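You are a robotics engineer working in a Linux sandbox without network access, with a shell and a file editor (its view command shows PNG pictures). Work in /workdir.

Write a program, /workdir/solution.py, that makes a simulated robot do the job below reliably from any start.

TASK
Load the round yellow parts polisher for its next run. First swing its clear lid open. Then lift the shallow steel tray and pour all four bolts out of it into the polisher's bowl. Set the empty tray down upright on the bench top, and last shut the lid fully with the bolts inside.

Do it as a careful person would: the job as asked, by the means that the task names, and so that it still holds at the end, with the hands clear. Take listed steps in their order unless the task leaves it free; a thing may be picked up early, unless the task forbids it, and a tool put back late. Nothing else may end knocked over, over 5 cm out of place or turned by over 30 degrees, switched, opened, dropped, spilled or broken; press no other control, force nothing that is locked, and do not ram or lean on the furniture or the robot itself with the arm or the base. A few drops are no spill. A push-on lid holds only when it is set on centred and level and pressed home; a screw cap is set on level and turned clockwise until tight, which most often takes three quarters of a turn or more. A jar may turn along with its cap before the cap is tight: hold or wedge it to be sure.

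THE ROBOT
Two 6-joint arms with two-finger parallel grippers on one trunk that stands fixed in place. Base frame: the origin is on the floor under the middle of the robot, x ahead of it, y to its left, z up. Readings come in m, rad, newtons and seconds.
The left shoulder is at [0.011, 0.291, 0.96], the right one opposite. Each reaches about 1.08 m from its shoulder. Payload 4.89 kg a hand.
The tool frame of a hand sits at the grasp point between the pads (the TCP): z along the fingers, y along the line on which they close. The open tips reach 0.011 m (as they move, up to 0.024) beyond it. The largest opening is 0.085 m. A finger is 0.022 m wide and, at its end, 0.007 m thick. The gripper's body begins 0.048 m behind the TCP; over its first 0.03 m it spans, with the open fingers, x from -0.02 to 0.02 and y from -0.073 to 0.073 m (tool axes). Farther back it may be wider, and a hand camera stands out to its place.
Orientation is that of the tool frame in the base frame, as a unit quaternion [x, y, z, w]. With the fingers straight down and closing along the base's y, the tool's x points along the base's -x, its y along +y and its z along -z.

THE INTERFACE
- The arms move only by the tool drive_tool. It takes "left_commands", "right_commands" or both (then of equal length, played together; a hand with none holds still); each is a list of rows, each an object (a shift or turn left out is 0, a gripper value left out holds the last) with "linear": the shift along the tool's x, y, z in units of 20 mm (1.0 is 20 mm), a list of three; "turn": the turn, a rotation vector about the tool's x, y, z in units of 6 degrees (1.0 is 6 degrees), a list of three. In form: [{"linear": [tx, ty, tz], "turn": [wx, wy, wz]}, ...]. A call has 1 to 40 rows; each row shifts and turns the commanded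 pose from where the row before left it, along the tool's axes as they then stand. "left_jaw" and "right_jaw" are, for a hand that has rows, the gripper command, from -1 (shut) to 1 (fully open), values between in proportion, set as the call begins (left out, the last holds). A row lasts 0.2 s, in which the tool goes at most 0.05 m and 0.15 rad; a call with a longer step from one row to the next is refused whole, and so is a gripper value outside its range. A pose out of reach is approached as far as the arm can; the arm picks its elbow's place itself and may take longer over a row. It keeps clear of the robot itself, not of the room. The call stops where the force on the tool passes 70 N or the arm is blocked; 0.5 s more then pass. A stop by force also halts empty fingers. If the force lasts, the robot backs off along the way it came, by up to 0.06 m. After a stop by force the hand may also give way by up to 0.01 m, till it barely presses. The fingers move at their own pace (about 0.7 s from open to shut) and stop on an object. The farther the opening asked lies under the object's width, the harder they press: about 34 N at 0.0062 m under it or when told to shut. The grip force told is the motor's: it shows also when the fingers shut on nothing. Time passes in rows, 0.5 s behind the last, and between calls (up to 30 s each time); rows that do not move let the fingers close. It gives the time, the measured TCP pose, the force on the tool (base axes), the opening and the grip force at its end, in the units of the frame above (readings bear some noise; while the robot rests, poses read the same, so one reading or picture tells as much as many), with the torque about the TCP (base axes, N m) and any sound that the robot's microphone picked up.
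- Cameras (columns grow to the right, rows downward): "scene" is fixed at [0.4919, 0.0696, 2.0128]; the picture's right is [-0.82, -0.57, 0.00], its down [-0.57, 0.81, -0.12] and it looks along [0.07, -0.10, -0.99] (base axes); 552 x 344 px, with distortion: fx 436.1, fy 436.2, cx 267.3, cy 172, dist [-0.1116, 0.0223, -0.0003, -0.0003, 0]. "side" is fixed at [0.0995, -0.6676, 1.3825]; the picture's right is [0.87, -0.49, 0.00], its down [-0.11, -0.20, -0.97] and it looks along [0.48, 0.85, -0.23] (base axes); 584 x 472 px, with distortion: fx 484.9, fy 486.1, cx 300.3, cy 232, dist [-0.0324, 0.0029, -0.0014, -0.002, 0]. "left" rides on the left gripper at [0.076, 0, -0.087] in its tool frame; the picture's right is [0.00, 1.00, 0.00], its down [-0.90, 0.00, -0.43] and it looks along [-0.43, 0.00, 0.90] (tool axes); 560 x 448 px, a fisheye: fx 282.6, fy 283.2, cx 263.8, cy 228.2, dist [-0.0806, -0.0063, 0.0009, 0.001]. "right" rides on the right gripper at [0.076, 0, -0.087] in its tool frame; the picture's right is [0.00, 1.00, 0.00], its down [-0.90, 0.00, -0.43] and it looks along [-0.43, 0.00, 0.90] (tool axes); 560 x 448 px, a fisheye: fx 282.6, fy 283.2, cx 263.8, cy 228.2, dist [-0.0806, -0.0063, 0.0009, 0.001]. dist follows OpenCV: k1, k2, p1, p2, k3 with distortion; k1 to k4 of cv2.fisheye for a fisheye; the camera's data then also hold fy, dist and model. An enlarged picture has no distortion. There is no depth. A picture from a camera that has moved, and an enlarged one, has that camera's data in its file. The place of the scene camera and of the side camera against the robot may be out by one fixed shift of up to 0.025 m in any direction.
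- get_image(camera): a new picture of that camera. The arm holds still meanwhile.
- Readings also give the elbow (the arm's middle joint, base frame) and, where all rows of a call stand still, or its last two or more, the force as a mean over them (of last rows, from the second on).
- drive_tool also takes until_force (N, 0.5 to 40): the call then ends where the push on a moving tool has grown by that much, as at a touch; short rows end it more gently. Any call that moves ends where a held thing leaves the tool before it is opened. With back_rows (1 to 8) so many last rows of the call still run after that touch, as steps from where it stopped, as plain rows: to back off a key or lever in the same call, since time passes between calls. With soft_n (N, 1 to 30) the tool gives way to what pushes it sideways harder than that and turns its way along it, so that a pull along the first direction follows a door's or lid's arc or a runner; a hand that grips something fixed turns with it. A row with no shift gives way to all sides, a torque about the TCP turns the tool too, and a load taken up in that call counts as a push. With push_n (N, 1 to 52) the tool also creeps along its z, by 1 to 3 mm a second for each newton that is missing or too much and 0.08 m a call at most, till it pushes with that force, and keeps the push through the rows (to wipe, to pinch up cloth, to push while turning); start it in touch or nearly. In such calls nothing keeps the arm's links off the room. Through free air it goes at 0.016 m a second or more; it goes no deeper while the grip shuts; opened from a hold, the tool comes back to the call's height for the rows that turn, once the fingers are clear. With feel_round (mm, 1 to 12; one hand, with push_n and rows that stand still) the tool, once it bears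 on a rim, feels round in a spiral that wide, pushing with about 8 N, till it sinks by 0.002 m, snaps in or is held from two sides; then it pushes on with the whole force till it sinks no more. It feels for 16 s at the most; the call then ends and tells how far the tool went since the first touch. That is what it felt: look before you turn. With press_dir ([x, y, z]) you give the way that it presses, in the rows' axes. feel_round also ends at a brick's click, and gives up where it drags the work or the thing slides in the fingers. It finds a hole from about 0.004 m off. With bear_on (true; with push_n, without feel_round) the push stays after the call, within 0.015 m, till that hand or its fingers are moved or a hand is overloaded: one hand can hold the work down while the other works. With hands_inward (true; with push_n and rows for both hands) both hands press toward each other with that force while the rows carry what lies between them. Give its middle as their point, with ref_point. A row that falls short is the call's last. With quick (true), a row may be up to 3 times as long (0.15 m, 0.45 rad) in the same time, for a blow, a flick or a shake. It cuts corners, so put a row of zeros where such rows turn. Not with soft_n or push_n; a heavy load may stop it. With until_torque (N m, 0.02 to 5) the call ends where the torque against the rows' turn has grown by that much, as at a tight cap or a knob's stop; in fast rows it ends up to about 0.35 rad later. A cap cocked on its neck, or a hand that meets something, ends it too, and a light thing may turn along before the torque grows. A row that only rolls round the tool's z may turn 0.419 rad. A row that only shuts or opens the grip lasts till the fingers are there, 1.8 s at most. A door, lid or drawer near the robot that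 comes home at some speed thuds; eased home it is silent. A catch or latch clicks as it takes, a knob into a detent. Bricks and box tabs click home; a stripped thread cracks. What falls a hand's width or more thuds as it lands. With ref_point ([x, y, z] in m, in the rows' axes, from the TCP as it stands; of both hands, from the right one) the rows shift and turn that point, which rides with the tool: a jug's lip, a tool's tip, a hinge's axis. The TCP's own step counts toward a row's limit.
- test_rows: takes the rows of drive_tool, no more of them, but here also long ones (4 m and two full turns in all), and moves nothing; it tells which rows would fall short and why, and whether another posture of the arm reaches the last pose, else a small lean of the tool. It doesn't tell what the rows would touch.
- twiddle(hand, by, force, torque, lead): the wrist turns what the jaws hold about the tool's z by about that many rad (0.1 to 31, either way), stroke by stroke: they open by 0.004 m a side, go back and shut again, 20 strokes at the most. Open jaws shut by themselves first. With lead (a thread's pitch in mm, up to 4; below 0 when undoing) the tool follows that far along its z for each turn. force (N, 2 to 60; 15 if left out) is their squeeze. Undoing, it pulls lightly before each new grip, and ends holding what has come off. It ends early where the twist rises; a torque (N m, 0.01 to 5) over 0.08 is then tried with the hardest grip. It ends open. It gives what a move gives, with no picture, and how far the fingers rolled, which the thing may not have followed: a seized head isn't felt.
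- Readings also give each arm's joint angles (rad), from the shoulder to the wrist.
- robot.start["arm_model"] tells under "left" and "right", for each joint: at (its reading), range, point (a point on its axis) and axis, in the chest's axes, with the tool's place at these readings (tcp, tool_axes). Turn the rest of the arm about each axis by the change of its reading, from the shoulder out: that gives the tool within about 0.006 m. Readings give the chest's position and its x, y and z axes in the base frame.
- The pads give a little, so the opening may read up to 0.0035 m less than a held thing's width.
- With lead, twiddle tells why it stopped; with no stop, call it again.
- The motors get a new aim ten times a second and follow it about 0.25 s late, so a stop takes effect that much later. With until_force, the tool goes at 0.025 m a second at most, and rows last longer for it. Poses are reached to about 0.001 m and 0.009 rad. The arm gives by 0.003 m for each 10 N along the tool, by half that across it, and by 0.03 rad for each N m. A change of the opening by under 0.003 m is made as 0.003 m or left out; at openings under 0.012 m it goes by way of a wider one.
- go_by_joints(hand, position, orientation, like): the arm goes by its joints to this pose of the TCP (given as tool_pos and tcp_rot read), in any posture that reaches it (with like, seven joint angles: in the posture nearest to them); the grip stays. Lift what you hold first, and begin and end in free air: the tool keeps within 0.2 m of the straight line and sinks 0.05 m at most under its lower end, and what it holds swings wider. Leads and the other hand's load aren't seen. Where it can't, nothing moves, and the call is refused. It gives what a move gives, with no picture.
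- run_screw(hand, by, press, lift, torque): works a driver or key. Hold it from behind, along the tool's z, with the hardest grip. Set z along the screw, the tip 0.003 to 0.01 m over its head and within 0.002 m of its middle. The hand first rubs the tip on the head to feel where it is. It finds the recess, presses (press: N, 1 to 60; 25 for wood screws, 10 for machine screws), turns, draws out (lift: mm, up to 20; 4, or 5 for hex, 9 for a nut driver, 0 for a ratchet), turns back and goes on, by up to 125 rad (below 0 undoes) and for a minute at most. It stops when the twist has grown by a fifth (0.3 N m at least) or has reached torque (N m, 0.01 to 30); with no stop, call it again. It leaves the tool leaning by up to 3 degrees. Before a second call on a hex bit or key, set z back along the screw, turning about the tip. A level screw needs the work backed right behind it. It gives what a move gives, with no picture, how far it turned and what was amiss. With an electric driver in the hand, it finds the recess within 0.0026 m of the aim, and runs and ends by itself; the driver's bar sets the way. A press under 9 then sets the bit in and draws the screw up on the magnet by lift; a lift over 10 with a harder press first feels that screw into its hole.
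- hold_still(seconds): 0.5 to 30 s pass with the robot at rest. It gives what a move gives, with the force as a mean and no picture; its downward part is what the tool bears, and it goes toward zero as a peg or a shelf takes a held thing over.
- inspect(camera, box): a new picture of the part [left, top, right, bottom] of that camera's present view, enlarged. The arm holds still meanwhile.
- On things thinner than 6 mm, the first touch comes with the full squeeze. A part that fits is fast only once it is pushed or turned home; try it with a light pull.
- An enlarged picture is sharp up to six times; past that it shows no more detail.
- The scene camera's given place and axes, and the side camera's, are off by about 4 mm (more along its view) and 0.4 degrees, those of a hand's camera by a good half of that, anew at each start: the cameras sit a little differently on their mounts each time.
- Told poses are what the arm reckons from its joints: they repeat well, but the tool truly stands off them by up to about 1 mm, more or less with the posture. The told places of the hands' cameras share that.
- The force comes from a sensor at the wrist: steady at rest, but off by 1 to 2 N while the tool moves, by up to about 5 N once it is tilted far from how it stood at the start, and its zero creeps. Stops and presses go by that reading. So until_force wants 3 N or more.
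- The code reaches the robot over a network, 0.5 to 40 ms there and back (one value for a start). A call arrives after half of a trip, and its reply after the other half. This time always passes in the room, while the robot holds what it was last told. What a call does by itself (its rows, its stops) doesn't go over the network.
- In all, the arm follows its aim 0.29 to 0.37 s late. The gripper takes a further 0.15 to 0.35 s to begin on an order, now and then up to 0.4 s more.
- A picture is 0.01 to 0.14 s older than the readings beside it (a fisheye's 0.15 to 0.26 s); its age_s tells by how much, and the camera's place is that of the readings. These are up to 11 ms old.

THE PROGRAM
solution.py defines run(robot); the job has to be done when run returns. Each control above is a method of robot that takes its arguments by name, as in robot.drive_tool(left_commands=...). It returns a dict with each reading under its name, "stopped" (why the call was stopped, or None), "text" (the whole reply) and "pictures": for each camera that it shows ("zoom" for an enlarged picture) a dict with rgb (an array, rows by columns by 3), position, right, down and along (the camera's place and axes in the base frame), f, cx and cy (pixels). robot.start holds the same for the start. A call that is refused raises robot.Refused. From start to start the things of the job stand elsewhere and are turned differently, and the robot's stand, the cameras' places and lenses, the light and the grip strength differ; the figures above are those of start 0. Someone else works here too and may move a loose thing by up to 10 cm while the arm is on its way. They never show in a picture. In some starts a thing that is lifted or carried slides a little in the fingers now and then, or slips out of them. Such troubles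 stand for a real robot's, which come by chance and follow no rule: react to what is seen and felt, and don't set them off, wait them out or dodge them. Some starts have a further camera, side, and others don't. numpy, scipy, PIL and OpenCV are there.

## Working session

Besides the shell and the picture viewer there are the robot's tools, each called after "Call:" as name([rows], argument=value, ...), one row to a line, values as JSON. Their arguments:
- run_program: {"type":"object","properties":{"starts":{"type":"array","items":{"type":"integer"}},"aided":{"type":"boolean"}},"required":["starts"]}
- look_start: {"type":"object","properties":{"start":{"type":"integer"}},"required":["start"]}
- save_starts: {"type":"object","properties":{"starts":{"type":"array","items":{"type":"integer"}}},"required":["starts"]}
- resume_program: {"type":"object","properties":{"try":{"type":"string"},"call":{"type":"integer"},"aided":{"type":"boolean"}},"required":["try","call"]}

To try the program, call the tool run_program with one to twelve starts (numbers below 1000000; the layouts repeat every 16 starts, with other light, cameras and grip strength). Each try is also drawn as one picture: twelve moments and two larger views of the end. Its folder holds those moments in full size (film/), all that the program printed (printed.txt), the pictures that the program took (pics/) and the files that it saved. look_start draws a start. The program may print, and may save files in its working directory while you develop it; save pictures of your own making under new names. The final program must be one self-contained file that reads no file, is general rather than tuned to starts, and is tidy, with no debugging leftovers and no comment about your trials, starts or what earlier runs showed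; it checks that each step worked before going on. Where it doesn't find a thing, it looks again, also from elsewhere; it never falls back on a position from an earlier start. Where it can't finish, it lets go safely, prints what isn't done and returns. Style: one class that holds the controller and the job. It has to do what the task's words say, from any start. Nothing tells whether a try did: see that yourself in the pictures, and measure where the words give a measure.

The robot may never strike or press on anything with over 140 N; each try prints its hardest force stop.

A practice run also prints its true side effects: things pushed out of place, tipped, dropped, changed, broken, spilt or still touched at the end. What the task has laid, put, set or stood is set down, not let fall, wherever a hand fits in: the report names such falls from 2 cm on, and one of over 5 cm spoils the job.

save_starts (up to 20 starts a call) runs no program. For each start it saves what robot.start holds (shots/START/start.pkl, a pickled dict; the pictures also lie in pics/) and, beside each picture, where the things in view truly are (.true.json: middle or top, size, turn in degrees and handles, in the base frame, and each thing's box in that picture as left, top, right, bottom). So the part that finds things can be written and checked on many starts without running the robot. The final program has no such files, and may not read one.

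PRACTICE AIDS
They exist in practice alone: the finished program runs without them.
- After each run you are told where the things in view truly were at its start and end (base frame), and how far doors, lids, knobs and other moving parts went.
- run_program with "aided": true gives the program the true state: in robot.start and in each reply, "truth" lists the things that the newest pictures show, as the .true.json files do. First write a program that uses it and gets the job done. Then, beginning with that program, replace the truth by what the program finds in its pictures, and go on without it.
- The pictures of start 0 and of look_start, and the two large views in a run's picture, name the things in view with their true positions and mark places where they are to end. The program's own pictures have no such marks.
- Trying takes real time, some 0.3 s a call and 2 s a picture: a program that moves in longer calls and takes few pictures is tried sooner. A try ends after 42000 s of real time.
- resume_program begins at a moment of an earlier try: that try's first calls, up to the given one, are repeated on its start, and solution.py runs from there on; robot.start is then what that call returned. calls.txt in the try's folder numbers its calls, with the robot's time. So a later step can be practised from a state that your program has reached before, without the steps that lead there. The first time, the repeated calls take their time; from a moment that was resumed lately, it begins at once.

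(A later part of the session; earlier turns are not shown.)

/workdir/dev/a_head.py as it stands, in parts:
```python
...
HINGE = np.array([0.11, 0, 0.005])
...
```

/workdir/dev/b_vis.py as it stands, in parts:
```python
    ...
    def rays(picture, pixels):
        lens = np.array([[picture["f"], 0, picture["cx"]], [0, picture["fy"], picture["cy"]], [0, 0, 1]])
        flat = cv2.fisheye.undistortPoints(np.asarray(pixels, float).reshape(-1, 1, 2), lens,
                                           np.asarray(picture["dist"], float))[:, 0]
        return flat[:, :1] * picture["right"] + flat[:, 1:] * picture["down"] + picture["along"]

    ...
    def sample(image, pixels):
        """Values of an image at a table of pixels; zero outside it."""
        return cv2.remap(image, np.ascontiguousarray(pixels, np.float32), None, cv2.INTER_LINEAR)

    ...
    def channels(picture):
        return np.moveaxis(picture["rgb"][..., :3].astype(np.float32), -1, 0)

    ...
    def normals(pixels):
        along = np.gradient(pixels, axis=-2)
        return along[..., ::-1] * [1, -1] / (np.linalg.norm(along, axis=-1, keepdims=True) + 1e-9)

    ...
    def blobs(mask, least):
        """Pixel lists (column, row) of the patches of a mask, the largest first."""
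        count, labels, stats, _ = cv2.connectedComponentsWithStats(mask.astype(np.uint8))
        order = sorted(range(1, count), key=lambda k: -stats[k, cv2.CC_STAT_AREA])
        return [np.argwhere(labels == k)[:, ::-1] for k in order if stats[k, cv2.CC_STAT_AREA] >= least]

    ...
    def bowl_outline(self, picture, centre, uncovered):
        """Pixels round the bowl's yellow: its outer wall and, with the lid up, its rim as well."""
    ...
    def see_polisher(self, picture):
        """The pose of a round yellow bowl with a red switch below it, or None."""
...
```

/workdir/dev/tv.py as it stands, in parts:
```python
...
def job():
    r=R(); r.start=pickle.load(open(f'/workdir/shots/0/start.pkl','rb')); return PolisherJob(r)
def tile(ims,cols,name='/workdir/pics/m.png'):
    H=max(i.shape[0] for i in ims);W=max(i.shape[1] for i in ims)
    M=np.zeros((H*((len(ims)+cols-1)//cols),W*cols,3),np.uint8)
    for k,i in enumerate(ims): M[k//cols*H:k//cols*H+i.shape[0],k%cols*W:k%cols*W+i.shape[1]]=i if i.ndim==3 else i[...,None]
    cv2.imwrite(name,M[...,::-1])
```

```bash
cd /workdir/dev && cat c_job.py
```

```text
    # ------------------------------------------------------------------ the lid

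    def fork(self, lid_angle, pitch, opening, finger, camera):
        """Pose with the tab between the open fingers, touching the lower (-1) or the upper (+1) one."""
        lid, hand = self.turn(LEFT, lid_angle), self.turn(LEFT, pitch)
        if finger < 0:
            tip = lid @ [0.018 - TAB_END, 0, TAB_UNDER]
        else:
            tip = lid @ [-TAB_END, 0, TAB_OVER] + 0.017 * (hand if lid_angle > pitch else lid) @ AHEAD
        position = HINGE + tip - hand @ [self.tip_reach(opening), 0, finger * opening / 2]
        return self.at_polisher(position), self.polisher[1] @ self.axes(hand @ AHEAD, camera * LEFT)

    def front_view(self, camera):
        """Pose from which the hand's camera sees the whole polisher, its lid up or down."""
        return (self.at_polisher([-0.26, 0, 0.11]),
                self.polisher[1] @ self.axes(self.turn(LEFT, 15.0) @ AHEAD, camera * LEFT))

    def choose_lid_hand(self):
        """The hand, its camera's side and the steepest pitch with which it reaches the raised tab."""
        options = []
        for hand, pitch in itertools.product(HANDS, (40.0, 35.0, 30.0, 25.0)):
            camera = -1 if hand == "left" else 1
            top = self.shifted(self.fork(LID_OPEN + 4, pitch, 0.08, 1, camera), 0.025 * UP)
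            elbow = self.solve_arm(hand, [top])[0][0, 2]
            options.append((elbow > 0.3, pitch if elbow > 0.3 else -pitch, elbow, hand, camera, pitch))
        return max(options)[3:]

    def open_lid(self):
        """Lift the tab on one finger; the other finger keeps the lid from running ahead."""
        for _ in range(3):
            hand, camera, _ = self.choose_lid_hand()
            angle = self.study_polisher(hand, camera)
            if angle > LID_OPEN - 10:
                return
            start = self.fork(angle - 4, 15.0, 0.04, -1, camera)
            self.move(hand, [self.shifted(start, -0.05 * self.polisher[1][:, 0])], opening=0.04)
            if not self.drive(hand, [start], speed=0.05, until_force=8):
                self.drive(hand, [self.fork(a, np.interp(a, [0, 40], [15, 25]), 0.04, -1, camera)
                                  for a in np.linspace(angle - 4, LID_OPEN, 38)[1:]], until_force=15)
            self.step_aside(hand, -0.07 * self.aim[hand][1][:, 2])
        if self.study_polisher(hand, camera) < LID_OPEN - 10:
            raise RuntimeError("the lid doesn't stay open")

    def shut_lid(self):
        """Hook the upper finger over the tab, ease the lid down and press it home."""
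        for attempt in range(4):
            hand, camera, pitch = self.choose_lid_hand()
            angle = self.study_polisher(hand, camera)
            if angle < 2 and attempt:
                return
            if attempt == 3:
                raise RuntimeError("the lid doesn't shut")
            self.lower_lid(hand, camera, pitch, angle)

    def lower_lid(self, hand, camera, steepest, angle):
        def pose(lid_angle, opening):
            return self.fork(lid_angle, np.interp(lid_angle, [0, 50], [15, steepest]), opening, 1, camera)

        opening = 0.08 if angle > 50 else 0.04
        hooked = pose(angle + 3, opening)
        outward = self.polisher[1] @ self.turn(LEFT, angle) @ -AHEAD
        above = self.shifted(hooked, 0.022 * outward)
        before = self.shifted(above, -0.09 * self.polisher[1][:, 0])
        self.move(hand, [before], opening=opening)
        stopped = self.drive(hand, [above], until_force=8) or self.drive(hand, [hooked], speed=0.03, until_force=8)
        if not stopped and angle > 50:
            stopped = self.drive(hand, [pose(a, 0.08) for a in np.linspace(angle, 50, 18)], until_force=15)
        if not stopped:
            stopped = self.drive(hand, [pose(a, 0.04) for a in np.linspace(min(angle, 47), 3, 18)],
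                                 opening=0.04, until_force=15)
        if not stopped:
            self.drive(hand, [self.shifted(pose(0, 0.04), -0.01 * UP)], speed=0.01, until_force=8)
            self.debug("pressed", self.aim[hand][0] - pose(0, 0.04)[0])
        self.step_aside(hand, 0.012 * UP, speed=0.05)
        self.step_aside(hand, -0.07 * self.aim[hand][1][:, 2])

    # ------------------------------------------------------------------ planning the grip and the pour

    def tray_outline(self, half):
        """Points along the rim and the foot of the tray, from the middle of its rim."""
        corners = np.array([[1, 1], [-1, 1], [-1, -1], [1, -1], [1, 1]]) * half
        rim = np.vstack([np.linspace(a, b, 18, endpoint=False) for a, b in zip(corners, corners[1:])])
        return np.vstack([np.column_stack([rim, np.full(len(rim), z)]) for z in (0, -TRAY_HEIGHT)])

    @staticmethod
    def tool_path(plan, tray_path):
        position, axes = plan["grip"]
        return [(centre + frame @ position, frame @ axes) for centre, frame in tray_path]

    def pour_path(self, plan, tilts):
        """Tray poses that tip it over a far corner, kept as low over the bowl as its rim allows."""
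        lip = np.array([plan["half"][0], plan["side"] * plan["half"][1], 0])
        skew = plan["side"] * plan["skew"]
        way = plan["side"] * np.interp(tilts, [0, POUR_TILT], plan["ways"])
        frames = self.turn(UP, way) @ self.turn(LEFT, tilts) @ self.turn(UP, -skew)
        lips = -0.025 * self.turn(UP, way)[:, :, 0]
        body = (self.tray_outline(plan["half"]) - lip) @ frames.transpose(0, 2, 1)
        lips[:, 0] = np.minimum(lips[:, 0], 0.075 - body[:, :, 0].max(axis=1))
        body = body + lips[:, None]
        inside = BOWL_INNER - 0.022 - np.hypot(body[:, :, 0], body[:, :, 1])
        floor = np.clip(0.022 - 1.5 * inside, -0.025, 0.022)
        lips[:, 2] = (floor - body[:, :, 2]).max(axis=1)
        off_centre = np.hypot(lips[:, 0], lips[:, 1]) - np.interp(tilts, [40, 85], [0.075, 0.045])
        path = [(self.at_polisher(at - frame @ lip), self.polisher[1] @ frame) for at, frame in zip(lips, frames)]
        return path, off_centre.max() < 0

    def carry_path(self, start, end, spin):
        """Level way of the tray: up, across while it spins by so many degrees, and down."""
        height = max(self.polisher[0][2] + TRAY_HEIGHT + 0.03, start[0][2], end[0][2])
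        leave, arrive = (np.append(pose[0][:2], height) for pose in (start, end))
        across = [(leave + t * (arrive - leave), self.turn(UP, t * spin) @ start[1]) for t in np.linspace(0, 1, 13)]
        return self.between(start, across[0], 4) + across[1:] + [end]

    def best_carry(self, plan, start, end):
        spin = (self.heading(end[1]) - self.heading(start[1]) + 180) % 360 - 180
        paths = [self.carry_path(start, end, turn) for turn in (spin, spin - np.copysign(360, spin))]
        return max(((self.ease(plan["hand"], self.tool_path(plan, [start] + path)), -k, path)
                    for k, path in enumerate(paths)), key=lambda option: option[:2])[::2]

    def plan_tray(self, tray, failed):
        """The best way to take the tray by a wall and pour it.

        In a plan the tray's x runs along the gripped wall, the way that the fingers lean,
        and side tells whether the tray lies to their left (+1) or right (-1).
        """
        best, tilts = None, np.linspace(0, POUR_TILT, 11)
        for hand, quarter, side, lean in itertools.product(HANDS, range(4), (1, -1), (40.0, 25.0)):
            half = TRAY_HALF[::-1] if quarter % 2 else TRAY_HALF
            start = tray[0], tray[1] @ self.turn(UP, 90.0 * quarter)
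            slant = self.turn(LEFT, -lean)
            height = 0.023 * np.cos(np.radians(lean)) + 0.011 * np.sin(np.radians(lean)) - 0.018
            grip = np.array([-0.015 * np.sin(np.radians(lean)), -side * half[1], height]), self.axes(slant @ -UP, AHEAD)
            plan = {"hand": hand, "quarter": quarter, "side": side, "half": half, "grip": grip}
            taking = self.ease(hand, self.tool_path(plan, [start, self.shifted(start, 0.08 * UP)]))
            if taking <= 0:
                continue
            spot = start[0] + start[1] @ grip[0]
            merit = 0.5 * (quarter % 2 == 0) + 0.005 * lean - self.crowding(start, plan) \
                - 2 * sum(np.linalg.norm(spot - other) < 0.04 for other in failed)
            for skew, first, last in itertools.product((45.0, 30.0, 60.0), (45.0, 60.0, 75.0, 90.0), (120.0, 135.0, 150.0)):
                option = dict(plan, skew=skew, ways=(first, last))
                score = merit - 0.01 * abs(skew - 45)
                if best and score + taking <= best["score"]:
                    continue
                pour, centred = self.pour_path(option, tilts)
                room = min(taking, self.ease(hand, self.tool_path(plan, pour))) if centred else -1
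                if room > 0 and (not best or score + room > best["score"]):
                    room = min(room, self.best_carry(plan, start, pour[0])[0])
                    if room > 0 and (not best or score + room > best["score"]):
                        best = dict(option, score=score + room, room=room)
        if best is None:
            raise RuntimeError("no way to take the tray and pour it")
        return best

    # ------------------------------------------------------------------ the tray

    def take_tray(self):
        """Grip the tray by a wall and raise it a little. Returns the plan and where the tray stood."""
        failed = []
        for _ in range(8):
            tray = self.survey()
            plan = self.plan_tray(tray, failed)
            self.debug("plan", {k: v for k, v in plan.items() if k != "grip"})
            hand = plan["hand"]
            stand = tray[0], tray[1] @ self.turn(UP, 90.0 * plan["quarter"])
            self.travel(hand, self.shifted(self.tool_path(plan, [stand])[0], 0.1 * UP), opening=WALL_GAP)
            stand = self.line_up(plan, stand)
            if stand is None:
                continue
            if self.pinch(plan, stand):
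                return plan, stand
            failed.append(self.tool_path(plan, [stand])[0][0])
            self.let_go(hand)
        raise RuntimeError("the tray can't be gripped")

    def line_up(self, plan, stand):
        """Come down over the wall, looking again at each stop. None if the tray is no longer there."""
        hand = plan["hand"]
        for height in (0.06, 0.03, 0.03, 0.03):
            seen = self.sight_tray(hand, stand, plan["half"])
            if seen is None:
                break
            error, stand = np.linalg.norm(seen[0] - stand[0]), seen
            over = self.shifted(self.tool_path(plan, [stand])[0], height * UP)
            if error < 0.005 and self.aim[hand][0][2] < over[0][2] + 0.005:
                return stand
            if self.ease(hand, [over]) < 0:
                break
            self.move(hand, [over], speed=0.1)
        self.step_aside(hand, 0.07 * UP)
        return None

    def pinch(self, plan, stand):
        hand, grip = plan["hand"], self.tool_path(plan, [stand])[0]
        self.drive(hand, [self.shifted(grip, 0.025 * UP), grip], speed=0.05, until_force=5)
        if self.aim[hand][0][2] > grip[0][2] + 0.005:
            return False
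        self.step_aside(hand, (grip[0][2] + 0.001 - self.aim[hand][0][2]) * UP) if False else None
        empty = self.settle(hand)
        if not 0.0012 < self.set_opening(hand, 0) < 0.0055:
            return False
        self.holder = hand
        if self.drive(hand, [self.shifted(self.aim[hand], 0.012 * UP)], speed=0.03):
            return False
        weight = (empty - self.settle(hand))[2]
        self.debug("weight", weight)
        return weight > 1.2 and self.holds(hand)

    def holds(self, hand):
        return self.state[f"{hand}_opening"] > 0.0012

    def let_go(self, hand):
        self.set_opening(hand, WALL_GAP)
        self.holder = None
        self.step_aside(hand, 0.03 * UP, speed=0.05)
        self.step_aside(hand, 0.07 * UP)

    def carry(self, plan, tray_path, speed):
        """Move the held tray. False if it is no longer in the hand."""
        hand = plan["hand"]
        stopped = self.drive(hand, self.tool_path(plan, tray_path), speed=speed)
        if stopped and self.holds(hand):
            raise RuntimeError(f"the tray was stopped on its way: {stopped}")
        return self.holds(hand)

    def held_tray(self, plan):
        position, axes = self.aim[plan["hand"]]
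        frame = axes @ plan["grip"][1].T
        return position - frame @ plan["grip"][0], frame

    def pour(self, plan):
        hand = plan["hand"]
        self.snap(hand, "lifted", plan)
        path = self.pour_path(plan, np.linspace(0, POUR_TILT, 51))[0]
        if not self.carry(plan, self.best_carry(plan, self.held_tray(plan), path[0])[1], 0.1):
            return False
        self.snap(hand, "over", plan)
        if not self.carry(plan, path[:35], 0.08):
            return False
        self.snap(hand, "tipped", plan)
        if not self.carry(plan, path[35:], 0.05):
            return False
        self.snap(hand, "poured", plan)
        if not self.carry(plan, path[::-2], 0.13):
            return False
        self.snap(hand, "level", plan)
        return True

    def set_down(self, plan, stand):
        hand = plan["hand"]
        if not self.carry(plan, self.best_carry(plan, self.held_tray(plan), self.shifted(stand, 0.02 * UP))[1], 0.12):
            return False
        self.snap(hand, "back", plan)
        self.drive(hand, self.tool_path(plan, [self.shifted(stand, -0.012 * UP)]), speed=0.012, until_force=4)
        self.debug("touch", self.held_tray(plan)[0] - stand[0])
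        self.let_go(hand)
        return True

    # ------------------------------------------------------------------ the job

    def run(self):
        self.find_polisher()
        self.open_lid()
        for _ in range(3):
            plan, stand = self.take_tray()
            if self.pour(plan) and self.set_down(plan, stand):
                break
            self.debug("LOST", self.state["text"])
            self.snap("scene", "lost", plan)
            self.let_go(plan["hand"])
        self.survey()
        hand = self.survey_hand
        self.travel(hand, (self.at_polisher([-0.03, 0, 0.19]), self.axes(np.array([0.1, 0, -1]), -AHEAD)))
        self.snap(hand, "bowl")
        self.shut_lid()
        self.travel(self.choose_lid_hand()[0], None)


def run(robot):
    PolisherJob(robot).run()
```

```bash
cd /workdir/dev && cat b_aided.py b_vis.py tv.py t_pol.py mont.py plan.py
```

```text
    # ---- practice stubs
    log=[]
    def debug(self,*a):
        np.set_printoptions(precision=4,suppress=True,linewidth=200)
        self.log.append(' '.join(str(x) for x in (self.state['clock'],)+a)); open('log.txt','w').write('\n'.join(self.log)+'\n')
    def trace(self,hand):
        s=self.state
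        extra=[l for l in s['text'].split('\n') if not l.startswith(('left','right','chest','clock'))]
        self.debug('   ',hand,s[hand+'_tool_pos'],'F',s[hand+'_force'],'M',s[hand+'_moment'],'op',s[hand+'_opening'],extra or '')
    known={}; nsnap=0
    def learn(self,r):
        tr=r['truth']; tr=tr if isinstance(tr,list) else tr['things']
        for t in tr: self.known[t['name']]=t
        return tr
    def snap(self,cam,name,plan=None):
        import pickle
        self.settle('left')
        r=self.robot.get_image(camera=cam); p=r['pictures'][cam]; p['truth']=self.learn(r); p['known']=dict(self.known)
        p['polisher']=self.polisher; p['plan']=plan; p['opening']=r.get(cam+'_opening')
        if plan:
            p['held']=self.held_tray(plan); t=self.known['steel parts tray']
            self.debug(name,'tray off',np.array(t['centre'])-(p['held'][0]-0.0125*p['held'][1][:,2]),'tilt',t['tilt'],round(np.degrees(np.arccos(min(1,p['held'][1][2,2]))),1))
        self.nsnap+=1; pickle.dump(p,open(f'{self.nsnap:02d}_{name}.pkl','wb'))
    def true_polisher(self):
        self.polisher=np.array(self.known['polisher lid']['pivot'])-HINGE,np.eye(3)
    def find_polisher(self):
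        self.learn(self.robot.start); self.true_polisher()
    def study_polisher(self,hand,camera):
        self.travel(hand,self.front_view(camera),opening=0.085); self.snap(hand,'front'); self.true_polisher()
        return self.known['polisher lid']['now']
    def true_tray(self):
        t=self.known['steel parts tray']; return np.array([*t['centre'][:2],0.925]),self.turn(UP,t['yaw'])
    def survey(self):
        hand=min(HANDS,key=lambda h:np.linalg.norm(self.aim[h][0]-self.polisher[0])); self.survey_hand=hand
        self.travel(hand,(self.at_polisher([-0.24,-0.04,0.2]),self.axes(-UP,-AHEAD)),opening=0.085); self.snap(hand,'survey')
        return self.true_tray()
    def crowding(self,start,plan): return 0
    def sight_tray(self,hand,stand,half):
        self.snap(hand,'sight'); t=self.true_tray()
        R=max([t[1]@self.turn(UP,90.*k) for k in range(4)],key=lambda R:R[:,0]@stand[1][:,0])
        self.debug('sight',t[0]-stand[0],self.heading(R)-self.heading(stand[1]))
        return (t[0],R) if np.linalg.norm(t[0]-stand[0])<0.03 and abs(R[:,0]@stand[1][:,1])<0.15 else None

    # ------------------------------------------------------------------ pictures

    def look(self, hand):
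        self.settle(hand)
        return self.robot.get_image(camera=hand)["pictures"][hand]

    @staticmethod
    def project(picture, points):
        """Pixels of points in a hand camera's fisheye picture."""
        x, y, z = ((points - picture["position"]) @ picture[axis] for axis in ("right", "down", "along"))
        spread = np.hypot(x, y) + 1e-12
        angle = np.minimum(np.arctan2(spread, z), 1.5)
        bent = angle * np.polyval([*picture["dist"][::-1], 1], angle ** 2) / spread
        return np.stack([picture["cx"] + picture["f"] * x * bent, picture["cy"] + picture["fy"] * y * bent], axis=-1)

    @staticmethod
    def rays(picture, pixels):
        lens = np.array([[picture["f"], 0, picture["cx"]], [0, picture["fy"], picture["cy"]], [0, 0, 1]])
        flat = cv2.fisheye.undistortPoints(np.asarray(pixels, float).reshape(-1, 1, 2), lens,
                                           np.asarray(picture["dist"], float))[:, 0]
        return flat[:, :1] * picture["right"] + flat[:, 1:] * picture["down"] + picture["along"]

    @staticmethod
    def sample(image, pixels):
        """Values of an image at a table of pixels; zero outside it."""
        return cv2.remap(image, np.ascontiguousarray(pixels, np.float32), None, cv2.INTER_LINEAR)

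    @staticmethod
    def channels(picture):
        return np.moveaxis(picture["rgb"][..., :3].astype(np.float32), -1, 0)

    def brightness(self, picture):
        """Log brightness, in which an edge is as strong in the shade as in the light."""
        return np.log(cv2.GaussianBlur(self.channels(picture).mean(axis=0), (0, 0), 0.7) + 20)

    @staticmethod
    def normals(pixels):
        along = np.gradient(pixels, axis=-2)
        return along[..., ::-1] * [1, -1] / (np.linalg.norm(along, axis=-1, keepdims=True) + 1e-9)

    @staticmethod
    def blobs(mask, least):
        """Pixel lists (column, row) of the patches of a mask, the largest first."""
        count, labels, stats, _ = cv2.connectedComponentsWithStats(mask.astype(np.uint8))
        order = sorted(range(1, count), key=lambda k: -stats[k, cv2.CC_STAT_AREA])
        return [np.argwhere(labels == k)[:, ::-1] for k in order if stats[k, cv2.CC_STAT_AREA] >= least]

    # ------------------------------------------------------------------ seeing the polisher

    def bowl_outline(self, picture, centre, uncovered):
        """Pixels round the bowl's yellow: its outer wall and, with the lid up, its rim as well."""
        to_camera = picture["position"] - centre
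        facing = np.arctan2(to_camera[1], to_camera[0])
        seen = np.arccos(min(0.99, BOWL_OUTER / np.hypot(*to_camera[:2])))
        top = np.linspace(-seen, seen - 2 * np.pi if uncovered else seen, 40)
        down = np.linspace(0, BOWL_WALL, 12)[1:-1]
        angles = facing + np.concatenate([top, np.full(10, seen), np.linspace(seen, -seen, 40), np.full(10, -seen)])
        depths = np.concatenate([np.zeros(40), down, np.full(40, BOWL_WALL), down[::-1]])
        return self.project(picture, centre + np.column_stack([BOWL_OUTER * np.cos(angles),
                                                               BOWL_OUTER * np.sin(angles), -depths]))

    def fit_bowl(self, picture, yellow, centre, uncovered):
        """Draw the outline onto the edges of the yellow. Returns the centre and the share that found an edge."""
        for span in (14, 7, 4, 3):
            pixels = self.bowl_outline(picture, centre, uncovered)
            outward = self.normals(pixels)
            outward *= np.sign(np.sum(outward * (pixels - pixels.mean(axis=0))))
            offsets = np.arange(-span - 1, span + 1.1, 0.25)
            profiles = self.sample(yellow, pixels[:, None] + offsets[:, None] * outward[:, None])
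            drops = profiles[:, :-8] - profiles[:, 8:]
            edges = pixels + offsets[4:-4][drops.argmax(axis=1), None] * outward
            strong = drops.max(axis=1) > 0.15 * np.median(profiles.max(axis=1)) + 3
            if strong.sum() < 30:
                return centre, 0.0

            def misses(guess):
                return np.sum((self.bowl_outline(picture, guess, uncovered) - edges) * outward, axis=1)[strong]

            centre = least_squares(misses, centre, loss="soft_l1", f_scale=0.7, x_scale=0.01, max_nfev=20).x
        return centre, np.sum(np.abs(misses(centre)) < 1.5) / len(pixels)

    def see_polisher(self, picture):
        """The pose of a round yellow bowl with a red switch below it, or None."""
        red, green, blue = self.channels(picture)
        total = red + green + blue + 20
        yellow = np.minimum(red, green) - blue
        switches = self.blobs((red - np.maximum(green, blue)) / total > 0.33, 8)
        camera, best, best_share = np.asarray(picture["position"]), None, 0.5
        for patch in self.blobs(yellow / total > 0.19, 500)[:4]:
            rays = self.rays(picture, patch[::3])
            bearings = np.arctan2(rays[:, 1], rays[:, 0])
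            first, last = np.percentile(bearings, [0.2, 99.8])
            distance = BOWL_OUTER / np.sin((last - first) / 2 + 1e-6)
            slope = np.percentile(rays[:, 2] / np.hypot(rays[:, 0], rays[:, 1]), 0.5)
            guess = camera + [distance * np.cos((first + last) / 2), distance * np.sin((first + last) / 2),
                              slope * (distance - BOWL_OUTER) + BOWL_WALL]
            if not 0.15 < distance < 1.0:
                continue
            centre, share = max((self.fit_bowl(picture, yellow, guess, uncovered) for uncovered in (False, True)),
                                key=lambda fit: fit[1])
            for switch in switches if share > best_share else []:
                ray = self.rays(picture, switch.mean(axis=0))[0]
                inward = centre - camera - ray * (centre[2] + SWITCH[2] - camera[2]) / ray[2]
                if ray[2] < 0 and abs(np.hypot(*inward[:2]) + SWITCH[0]) < 0.025:
                    best, best_share = (centre, self.axes(UP, inward)), share
                    self.info = share, np.hypot(*inward[:2])
                    break
        return best

    def see_lid_angle(self, picture):
        """The angle at which the outlines of the lid and of its dark tab fit the picture best."""
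        light = self.brightness(picture)
        angles = np.arange(-2.0, 99.0, 0.5)
        around = np.radians(np.linspace(20, 340, 96))
        disc = np.column_stack([-BOWL_OUTER * np.cos(around) - HINGE[0], BOWL_OUTER * np.sin(around), 0 * around])
        box = np.array(list(itertools.product((-TAB_END, TAB_LENGTH - TAB_END), (-TAB_WIDTH / 2, TAB_WIDTH / 2),
                                              (TAB_UNDER, TAB_OVER))))
        scores = []
        for lid in self.turn(LEFT, angles):
            edge = self.project(picture, self.at_polisher(HINGE + disc @ lid.T))
            across = 2 * self.normals(edge)
            steps = self.sample(light, (edge + across)[None]) - self.sample(light, (edge - across)[None])
            corners = self.project(picture, self.at_polisher(HINGE + box @ lid.T))
            hull = cv2.convexHull(corners.astype(np.float32))[:, 0]
            inside, outside = (np.zeros(light.shape, np.uint8) for _ in range(2))
            cv2.fillConvexPoly(inside, np.round(hull * 8).astype(np.int32), 1, shift=3)
            outside = cv2.dilate(inside, np.ones((7, 7), np.uint8)) - inside
            darker = np.median(light[outside > 0]) - np.mean(light[inside > 0]) if inside.any() else 0
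            scores.append((np.minimum(np.abs(steps.reshape(-1, 6).mean(axis=1)), 0.15).mean() / 0.15, darker))
        self.scores = np.array(scores)
        return angles[np.argmax(self.scores.sum(axis=1))]

import sys,pickle,glob,time; sys.path[:0]=['/workdir/dev']
src=''.join(open(f'/workdir/dev/{n}.py').read() for n in ('a_head','b_vis','c_job'))
exec(src)
np.set_printoptions(precision=1,suppress=True,linewidth=200)
class R: pass
def job():
    r=R(); r.start=pickle.load(open(f'/workdir/shots/0/start.pkl','rb')); return PolisherJob(r)
def tile(ims,cols,name='/workdir/pics/m.png'):
    H=max(i.shape[0] for i in ims);W=max(i.shape[1] for i in ims)
    M=np.zeros((H*((len(ims)+cols-1)//cols),W*cols,3),np.uint8)
    for k,i in enumerate(ims): M[k//cols*H:k//cols*H+i.shape[0],k%cols*W:k%cols*W+i.shape[1]]=i if i.ndim==3 else i[...,None]
    cv2.imwrite(name,M[...,::-1])
exec(open('/workdir/dev/tv.py').read())
j=job(); ims=[]
for f in sorted(glob.glob(sys.argv[1])):
    p=pickle.load(open(f,'rb')); L=p['known']['polisher lid']; C=np.array(L['pivot'])-HINGE
    t0=time.time(); r=j.see_polisher(p)
    if r is None: print(f,'none'); continue
    j.polisher=r; a=j.see_lid_angle(p); S=j.scores; k=S.sum(1).argmax(); far=np.abs(np.arange(len(S))-k)>16
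    print(f[-24:],(r[0]-C)*1000,round(j.heading(r[1]),1),np.round(j.info,3).tolist(),'lid',a,L['now'],S[k].round(2).tolist(),round(S.sum(1)[far].max(),2),round(time.time()-t0,1))
    if len(ims)<4:
        im=cv2.resize(p['rgb'][60:300,180:480],None,fx=2.5,fy=2.5,interpolation=cv2.INTER_CUBIC)
        for u in j.bowl_outline(p,r[0],a>45): cv2.circle(im,tuple(np.round((u-[180,60]+.5)*2.5-.5).astype(int)),1,(0,0,255),-1)
        ims.append(im)
tile(ims[:2],2)
import sys
from PIL import Image, ImageDraw
out=sys.argv[1]; cols=int(sys.argv[2]); W=int(sys.argv[3]); fs=sys.argv[4:]
ims=[Image.open(f).convert('RGB') for f in fs]
ims=[i.resize((W,int(i.height*W/i.width)),Image.LANCZOS) for i in ims]
H=max(i.height for i in ims)
M=Image.new('RGB',(W*cols,H*((len(ims)+cols-1)//cols)))
for k,(i,f) in enumerate(zip(ims,fs)):
    ImageDraw.Draw(i).text((2,2),f[-34:],fill=(255,0,255))
    M.paste(i,((k%cols)*W,(k//cols)*H))
M.save(out)
import sys; sys.path.insert(0,'/workdir/dev')
from base import *
import json,glob,itertools,time
RNG=np.array([[-2.96706, 2.96706], [-1.65806, 1.95477], [0.03491, 2.86234], [-1.15192, 4.76475], [-2.96706, 2.96706], [-3.05433, 3.05433]])
R0=np.array([[-1,0,0],[0,0,1],[0,1,0.]])
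def ik(hand,P,R,s=1):
    m=np.array([1,1 if hand=='right' else -1,1.])
    P=P*m; R=R*m[:,None]*m
    base=np.array([0.06,-0.42,0.96])
    W=P-0.242*R[:,:,2]-base
    rho=np.maximum(np.hypot(W[:,0],W[:,1]),0.135)
    q1=np.arctan2(W[:,1],W[:,0])-np.arcsin(0.134/rho)
    Z=Rot.from_euler('z',q1).as_matrix()
    Q=Z.transpose(0,2,1)@R@R0.T
    q5=s*np.arccos(np.clip(Q[:,1,1],-1,1)); phi=np.arctan2(-s*Q[:,0,1],-s*Q[:,2,1]); q6=np.arctan2(-s*Q[:,1,0],s*Q[:,1,2])
    r=np.sqrt(rho**2-0.134**2)-0.1*np.cos(phi); h=W[:,2]+0.1*np.sin(phi)
    q3=np.arccos(np.clip((r*r+h*h-0.425**2-0.392**2)/(2*0.425*0.392),-1,1))
    q2=np.arctan2(r,h)-np.arctan2(0.392*np.sin(q3),0.425+0.392*np.cos(q3))
    q4=(q2+q3-phi+1.335)%(2*np.pi)-1.335
    o=np.zeros_like(r)
    loc=lambda a,b,c:((Z@np.stack([a,b+o,c],1)[...,None])[...,0]+base)*m
    el=loc(0.425*np.sin(q2),0.007,0.425*np.cos(q2)); w1=loc(r,0.007,h); w2=loc(r,0.134,h); wc=(W+base)*m
    return np.stack([q1,q2,q3,q4,q5,q6],1),(el,w1,w2,wc)
def env(X,C):
    d=X-C; x,y,z=d[...,0],d[...,1],d[...,2]; r=np.hypot(x,y)
    def solid(*g):
        g=np.stack(g); return np.linalg.norm(np.maximum(g,0),axis=0)+np.minimum(g.max(0),0)
    return np.min([solid(r-0.105,z),solid(r-0.13,z+0.09),solid(0.105-x,abs(y)-0.11,z-0.245),solid(0.15-x,z-0.16),
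                   solid(-0.13-x,0.2-y,z-0.03),solid(-0.04-x,y+0.26,z-0.16),z+0.147],axis=0)
HAND=np.array([[0,.04,-.06,.025],[0,-.04,-.06,.025],[0,0,-.11,.045],[0,0,-.17,.045],[.08,0,-.097,.03]])
def margins(hand,P,R,C,s=1):
    q,(el,w1,w2,wc)=ik(hand,P,R,s)
    jm=np.minimum(q-RNG[:,0],RNG[:,1]-q); jm[:,4]=np.minimum(abs(q[:,4]),np.pi-abs(q[:,4]))-0.2; jm[:,2]-=0.2
    jump=np.abs(np.diff(np.unwrap(q,axis=0)-q,axis=0)).max() if len(q)>1 else 0
    H=P[:,None]+HAND[:,:3]@R.transpose(0,2,1)
    ch=(env(H,C)-HAND[:,3]).min()
    A=np.stack([(el+w1)/2,el*.25+w1*.75,w1,w2,wc],1)
    ca=(env(A,C)-0.07).min()
    return (jm.min() if jump<1 else -1),ch,ca,q
def tray_pts(hu,hv):
    t=np.linspace(-1,1,19)
    e=np.vstack([np.c_[t*hu,0*t+hv],np.c_[t*hu,0*t-hv],np.c_[0*t+hu,t*hv],np.c_[0*t-hu,t*hv]])
    return np.vstack([np.c_[e,0*e[:,0]],np.c_[e,0*e[:,0]-0.025]])
def plans(T,yaw,C,alphas=(0,20,40),top=135,branches=(1,),skews=(30,45,60)):
    out=[]
    up=np.array([0,0,1.])
    for hand,k,side,al,s,sk,cam in itertools.product(['left','right'],range(4),[1,-1],alphas,branches,skews,[1,-1]):
        if cam<0 and al>20: continue
        F=Rot.from_euler('z',yaw+k*np.pi/2).as_matrix(); hu,hv=(0.09,0.065) if k%2==0 else (0.065,0.09)
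        a=np.radians(al); G=frame([np.sin(a),0,-np.cos(a)],[cam,0,0]); g=np.array([0,-side*hv,0.002])
        Pp=np.array([T+F@g+[0,0,h] for h in (0,0.05,0.1,0.16)]); Rp=np.array([F@G]*4)
        jm,ch,ca,qp=margins(hand,Pp,Rp,C,s)
        if jm<0.05 or ch<0.005 or ca<0.02: continue
        lip=np.array([hu,side*hv,0]); ea=side*np.radians(sk); e=np.array([np.cos(ea),np.sin(ea),0]); ax=np.cross(up,e)
        th=np.radians(np.linspace(0,top,13))
        Tl=Rot.from_rotvec(th[:,None]*ax).as_matrix()
        for a0,da in itertools.product(np.radians(np.arange(-180,180,15)),np.radians([-90,-60,-30,0,30,60,90])):
            az=np.linspace(a0,a0+da,len(th))
            Fs=Rot.from_euler('z',az-ea).as_matrix()@Tl
            d=np.c_[np.cos(az),np.sin(az),0*az]
            L=C+[-0.02,0,0]-0.015*d+up*np.interp(th,np.radians([0,45,90]),[0.05,0.02,0.0])[:,None]
            P=L+Fs@(g-lip); R=Fs@G
            tp=L[:,None]+(TP[k%2]-lip)@Fs.transpose(0,2,1)-C
            cl=0.105-tp[...,0].max()
            if cl<0.015: continue
            y0=np.arctan2(F[1,0],F[0,0]); dy=(a0-ea-y0+np.pi)%(2*np.pi)-np.pi
            for y1 in (y0+dy,y0+dy-np.sign(dy)*2*np.pi):
                t=np.linspace(0,1,8)
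                Pc=Pp[-1]+(P[0]-Pp[-1])*t[:,None]; Rc=Rot.from_euler('z',y0+(y1-y0)*t).as_matrix()@G
                m=margins(hand,np.vstack([Pp,Pc,P]),np.vstack([Rp,Rc,R]),C,s)
                if m[0]<0.05 or m[1]<0.005 or m[2]<0.02: continue
                out.append((min(m[0],0.4)/0.4+min(m[1],.03)/.03+min(m[2],0.06)/.06+min(cl,.04)/.04+(k%2==0)-0.03*np.abs(np.diff(m[3],axis=0)).sum(),hand,k,side,al,cam,s,sk,int(round(np.degrees(y0))),int(round(np.degrees(a0))),int(round(np.degrees(da))),np.round(m[:3],3),round(float(cl),3)))
    return sorted(out,key=lambda o:-o[0])
TP=[tray_pts(.09,.065),tray_pts(.065,.09)]
def truth(s):
    T={}
    for f in glob.glob(f'/workdir/shots/{s}/pics/*.true.json'):
        for t in json.load(open(f))['things']: T.setdefault(t['name'],t)
    return T
if __name__=='__main__':
    print(ik('left',np.array([[0.7034, 0.0826, 1.0901]]),Rot.from_quat([[-0.004, 0.815, 0.002, 0.58]]).as_matrix())[0])
    for s in range(16):
        T=truth(s); C=np.array(T['polisher lid']['pivot'])-[0.11,0,0.005]; t=T['steel parts tray']
        t0=time.time();o=plans(np.r_[t['centre'][:2],0.925],np.radians(t['yaw']),C)
        print(s,len(o),len({x[1:4] for x in o}),round(time.time()-t0,1),[ (round(float(x[0]),2),)+x[1:] for x in o[:1]])
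```

```bash
cd /workdir/dev && cat > cal.py <<'E'
exec(open('/workdir/dev/tv.py').read())
j=job()
import json
p=pickle.load(open(sorted(glob.glob('/workdir/runs/006_start0/*front.pkl'))[0],'rb'))
for k,v in p['known'].items(): print(k,v)
res=[]
for f in sorted(glob.glob('/workdir/runs/006*/*front.pkl')):
    p=pickle.load(open(f,'rb')); L=p['known']['polisher lid']; C=np.array(L['pivot'])-HINGE
    r=j.see_polisher(p); un=L['now']>45
    red,green,blue=j.channels(p); yellow=np.minimum(red,green)-blue
    px=j.bowl_outline(p,r[0],un); out=j.normals(px); out*=np.sign(np.sum(out*(px-px.mean(0))))
    off=np.arange(-4,4.1,.25); pr=j.sample(yellow,px[:,None]+off[:,None]*out[:,None]); dr=pr[:,:-8]-pr[:,8:]
    ed=px+off[4:-4][dr.argmax(1),None]*out; st=dr.max(1)>0.15*np.median(pr.max(1))+3
    def m(g):
        global BOWL_OUTER,BOWL_WALL
        BOWL_OUTER,BOWL_WALL=g[2],g[3]
        return np.sum((j.bowl_outline(p,C+[0,g[0],g[1]],un)-ed)*out,1)[st]
    g=least_squares(m,[0,0,.102,.066],loss='soft_l1',f_scale=.7,x_scale=.01).x
    e=m(g); BOWL_OUTER,BOWL_WALL=.102,.066
    sw=j.blobs((red-np.maximum(green,blue))/(red+green+blue+20)>.33,8)[0]; ray=j.rays(p,sw.mean(0))[0]
    cam=np.array(p['position']); P=cam+ray*(C[0]-0.121-cam[0])/ray[0]-C
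    print(f[-22:],un,g*1000,np.round(np.median(abs(e)),2),'sw',P*1000,len(sw))
E
python3 cal.py
```

```text
polisher lid {'name': 'polisher lid', 'centre': [0.711, 0.03, 1.049], 'handles': [[0.598, 0.03, 1.05]], 'moves': 'turns', 'axis': [0.0, 1.0, 0.0], 'pivot': [0.83, 0.03, 1.052], 'now': -0.0, 'shut_open': [0.0, 95.0]}
steel parts tray {'name': 'steel parts tray', 'centre': [0.474, -0.035, 0.912], 'size': [0.18, 0.13, 0.025], 'yaw': 117.0, 'tilt': 0, 'foot_top_z': [0.9, 0.925]}
cover bolt {'name': 'cover bolt', 'centre': [0.491, -0.019, 0.907], 'size': [0.039, 0.01, 0.009], 'yaw': -147.0, 'tilt': 0, 'foot_top_z': [0.903, 0.912]}
wash bench top {'name': 'wash bench top', 'top': [0.625, 0.45, 0.9], 'size': [1.24, 0.49], 'yaw': -90.0}
dull axle nut {'name': 'dull axle nut', 'centre': [0.45, 0.113, 0.908], 'size': [0.034, 0.029, 0.016], 'yaw': -90.0, 'tilt': 0, 'foot_top_z': [0.9, 0.916]}
polisher switch {'name': 'polisher switch', 'centre': [0.603, 0.03, 0.929], 'handles': [[0.599, 0.03, 0.928]], 'moves': 'turns', 'axis': [0.0, 1.0, 0.0], 'pivot': [0.605, 0.03, 0.929], 'now': -12.0, 'shut_open': [-12.0, 12.0]}
gummed jet block {'name': 'gummed jet block', 'centre': [0.45, 0.203, 0.922], 'size': [0.036, 0.024, 0.045], 'yaw': -70.0, 'tilt': 0, 'foot_top_z': [0.9, 0.945]}
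polisher disc {'name': 'polisher disc', 'centre': [0.72, 0.03, 0.981], 'moves': 'turns', 'axis': [0.0, 0.0, 1.0], 'pivot': [0.72, 0.03, 0.981], 'now': -0.0, 'shut_open': [0.0, 360.0]}
disc polisher {'name': 'disc polisher', 'centre': [0.724, 0.03, 0.973], 'size': [0.208, 0.228, 0.146], 'yaw': -90.0, 'tilt': 0, 'foot_top_z': [0.9, 1.046]}
ultrasonic start key {'name': 'ultrasonic start key', 'centre': [0.611, 0.36, 0.924], 'handles': [[0.607, 0.36, 0.924]], 'moves': 'slides', 'axis': [1.0, 0.0, 0.0], 'now': -0.0, 'shut_open': [0.0, 0.004]}
disc polisher plug {'name': 'disc polisher plug', 'centre': [0.887, -0.09, 1.07], 'size': [0.036, 0.04, 0.043], 'yaw': -90.0, 'tilt': 90, 'foot_top_z': [1.05, 1.09]}
06_start0/01_front.pkl False [ -0.4  -1.2 104.6  70.9] 0.45 sw [-121.    -1.7 -110.7] 168
06_start0/02_front.pkl True [  0.   -3.2 104.5  69.3] 0.3 sw [-121.    -1.6 -110.9] 173
06_start0/15_front.pkl True [ -0.2  -3.2 104.5  69.6] 0.29 sw [-121.    -1.  -110.4] 178
06_start0/16_front.pkl False [ -0.3  -1.3 104.5  71.4] 0.48 sw [-121.    -1.  -110.5] 165
06_start2/01_front.pkl False [ -3.1   0.6 104.1  71.2] 0.49 sw [-121.    -4.9 -107.8] 181
06_start2/02_front.pkl True [ -3.2   0.2 103.9  70.6] 0.38 sw [-121.    -5.2 -107.2] 175
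06_start2/15_front.pkl True [ -3.1   0.2 104.   70.7] 0.33 sw [-121.    -4.9 -107.9] 176
06_start2/16_front.pkl True [ -3.    0.1 104.1  70.4] 0.34 sw [-121.    -4.5 -107.3] 172
06_start2/17_front.pkl False [ -3.3   1.  104.1  71. ] 0.42 sw [-121.    -4.8 -106.7] 160
06_start3/01_front.pkl False [ -4.2   1.3 104.   70.6] 0.4 sw [-121.    -6.  -107.9] 245
06_start3/02_front.pkl True [ -3.9   0.3 103.9  70.4] 0.3 sw [-121.    -5.3 -108.1] 238
06_start3/15_front.pkl True [ -4.2   0.6 103.9  70. ] 0.38 sw [-121.   -6. -108.] 246
06_start3/16_front.pkl False [ -4.2   1.4 103.9  71.5] 0.44 sw [-121.    -5.9 -108. ] 249
06_start4/01_front.pkl False [  3.5   1.5 103.6  70.7] 0.44 sw [-121.     2.5 -105.9] 186
06_start4/02_front.pkl True [  4.   -0.1 103.6  69.3] 0.31 sw [-121.     2.5 -106.2] 182
06_start4/15_front.pkl True [  4.    0.2 103.5  69.6] 0.3 sw [-121.     2.2 -106.1] 178
06_start4/16_front.pkl False [  3.8   2.  103.7  70.3] 0.48 sw [-121.     2.2 -105.8] 182
06_start5/01_front.pkl False [  1.3  -0.9 103.3  70.3] 0.46 sw [-121.     2.9 -106.9] 187
06_start5/02_front.pkl True [  1.2  -2.9 103.4  68.8] 0.33 sw [-121.     3.  -107.3] 188
06_start5/15_front.pkl True [  1.4  -2.8 103.3  68.9] 0.27 sw [-121.     3.  -107.3] 192
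06_start5/16_front.pkl False [  1.3  -0.8 103.4  70.7] 0.4 sw [-121.     2.9 -107.9] 199
06_start6/01_front.pkl False [  0.9   1.6 104.   70.7] 0.5 sw [-121.    -0.1 -106.6] 221
06_start6/02_front.pkl True [  0.9   0.8 103.8  70. ] 0.39 sw [-121.    -0.5 -106.2] 217
06_start6/15_front.pkl True [  1.4   0.6 103.8  70.6] 0.31 sw [-121.     0.1 -106.7] 233
06_start6/16_front.pkl False [  0.9   1.8 104.   70.3] 0.5 sw [-121.    -0.6 -106.5] 208
```

```bash
cd /workdir/dev && sed -i 's/BOWL_OUTER, BOWL_INNER, BOWL_WALL, BOWL_DEPTH, RIM_HEIGHT = .*/BOWL_OUTER, BOWL_INNER, BOWL_WALL, BOWL_DEPTH, RIM_HEIGHT = 0.104, 0.09, 0.07, 0.062, 0.146/; s/^HINGE = .*/HINGE = np.array([0.11, 0, 0.006])/; s/^SWITCH = .*/SWITCH = np.array([-0.1165, 0, -0.111])/' a_head.py && python3 t_pol.py '/workdir/runs/006*/*front.pkl' && cat > show.py <<'E'
exec(open('/workdir/dev/tv.py').read())
fs=[f for a in sys.argv[3:] for f in sorted(glob.glob(a))]
s=float(sys.argv[2])
ims=[]
for f in fs:
    im=cv2.resize(np.ascontiguousarray(pickle.load(open(f,'rb'))['rgb'][...,:3]),None,fx=s,fy=s,interpolation=cv2.INTER_AREA if s<1 else cv2.INTER_CUBIC)
    cv2.putText(im,f[-28:-4],(2,12),0,.4,(255,0,255)); ims.append(im)
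tile(ims,int(sys.argv[1]))
E
python3 show.py 3 1 '/workdir/runs/006_start*/03_survey.pkl' '/workdir/runs/006_start*/04_survey.pkl'; ls /workdir/runs/006_start0
```

```text
/006_start0/01_front.pkl [-2.2 -0.8  0.5] 0.3 [0.84, 0.118] lid -1.5 -0.0 [1.0, 0.17000000178813934] 0.74 0.1
/006_start0/02_front.pkl [-0.7 -0.1 -1.7] 0.3 [0.99, 0.118] lid 91.5 93.3 [0.9700000286102295, 0.550000011920929] 1.34 0.1
/006_start0/15_front.pkl [-1.2 -0.4 -1.5] -0.2 [0.99, 0.117] lid 90.5 93.3 [0.9900000095367432, 0.5600000023841858] 1.34 0.1
/006_start0/16_front.pkl [-2.1 -0.8  0.3] -0.1 [0.84, 0.118] lid -1.5 -0.0 [1.0, 0.18000000715255737] 0.73 0.1
/006_start2/01_front.pkl [-1.  -3.3  1.8] 0.4 [0.85, 0.118] lid -2.0 -0.0 [1.0, 0.11999999731779099] 0.77 0.1
/006_start2/02_front.pkl [-0.3 -3.3  1.2] 0.4 [0.99, 0.117] lid 90.0 93.5 [0.9200000166893005, 0.5899999737739563] 1.33 0.1
/006_start2/15_front.pkl [-0.6 -3.2  1.3] 0.4 [0.96, 0.117] lid 91.0 93.5 [0.8799999952316284, 0.5799999833106995] 1.37 0.1
/006_start2/16_front.pkl [-0.5 -3.1  1.2] 0.2 [1.0, 0.117] lid 92.0 95.0 [0.9100000262260437, 0.5099999904632568] 1.28 0.1
/006_start2/17_front.pkl [-0.8 -3.4  2.3] 0.2 [0.86, 0.117] lid -2.0 -0.0 [1.0, 0.12999999523162842] 0.77 0.1
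/006_start3/01_front.pkl [-0.6 -4.4  2.5] 0.6 [0.84, 0.119] lid -2.0 -0.0 [1.0, 0.14000000059604645] 0.71 0.1
/006_start3/02_front.pkl [ 0.3 -3.9  1.1] 0.3 [0.98, 0.119] lid 91.5 93.3 [0.9700000286102295, 0.6000000238418579] 1.41 0.1
/006_start3/15_front.pkl [ 0.3 -4.1  1.4] 0.6 [0.97, 0.119] lid 91.5 93.3 [0.949999988079071, 0.6100000143051147] 1.43 0.1
/006_start3/16_front.pkl [-0.7 -4.3  2.5] 0.5 [0.82, 0.119] lid -2.0 -0.0 [1.0, 0.1599999964237213] 0.72 0.1
/006_start4/01_front.pkl [0.3 3.6 2.3] -0.1 [0.86, 0.118] lid -2.0 -0.0 [1.0, 0.17000000178813934] 0.73 0.1
/006_start4/02_front.pkl [1.8 4.4 0.4] 0.1 [0.99, 0.118] lid 91.0 93.1 [0.8700000047683716, 0.5799999833106995] 1.31 0.1
/006_start4/15_front.pkl [1.8 4.4 0.6] 0.2 [0.96, 0.118] lid 92.0 93.1 [0.8700000047683716, 0.5899999737739563] 1.32 0.1
/006_start4/16_front.pkl [0.7 4.  2.6] 0.3 [0.87, 0.118] lid -2.0 -0.0 [1.0, 0.15000000596046448] 0.73 0.1
/006_start5/01_front.pkl [ 1.7  0.9 -0.6] -0.1 [0.85, 0.117] lid -1.0 -0.0 [0.9700000286102295, 0.4300000071525574] 0.76 0.2
/006_start5/02_front.pkl [ 2.9  0.6 -2.8] -0.1 [0.97, 0.117] lid 92.0 93.3 [0.800000011920929, 0.7300000190734863] 1.2 0.2
/006_start5/15_front.pkl [ 3.1  0.8 -2.9] 0.0 [0.98, 0.117] lid 93.0 93.3 [0.800000011920929, 0.7400000095367432] 1.21 0.2
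/006_start5/16_front.pkl [ 1.4  1.  -0.7] -0.2 [0.84, 0.118] lid -1.0 -0.0 [0.9599999785423279, 0.4399999976158142] 0.77 0.2
/006_start6/01_front.pkl [-0.5  0.9  2.6] 0.1 [0.85, 0.118] lid -1.5 -0.0 [0.9900000095367432, 0.17000000178813934] 0.75 0.1
/006_start6/02_front.pkl [0.5 1.1 1.6] 0.1 [0.99, 0.118] lid 90.5 93.2 [0.9100000262260437, 0.5699999928474426] 1.35 0.1
/006_start6/15_front.pkl [-0.   1.4  1.4] 0.0 [0.98, 0.117] lid 90.5 93.2 [0.8899999856948853, 0.6100000143051147] 1.36 0.1
/006_start6/16_front.pkl [0.  0.9 2.7] 0.3 [0.86, 0.118] lid -2.0 -0.0 [1.0, 0.14000000059604645] 0.76 0.1
01_front.pkl
02_front.pkl
03_survey.pkl
04_sight.pkl
05_sight.pkl
06_sight.pkl
07_lifted.pkl
08_over.pkl
09_tipped.pkl
10_poured.pkl
11_level.pkl
12_back.pkl
13_survey.pkl
14_bowl.pkl
15_front.pkl
16_front.pkl
calls.txt
film
film.png
log.txt
pics
printed.txt
solution.py
```

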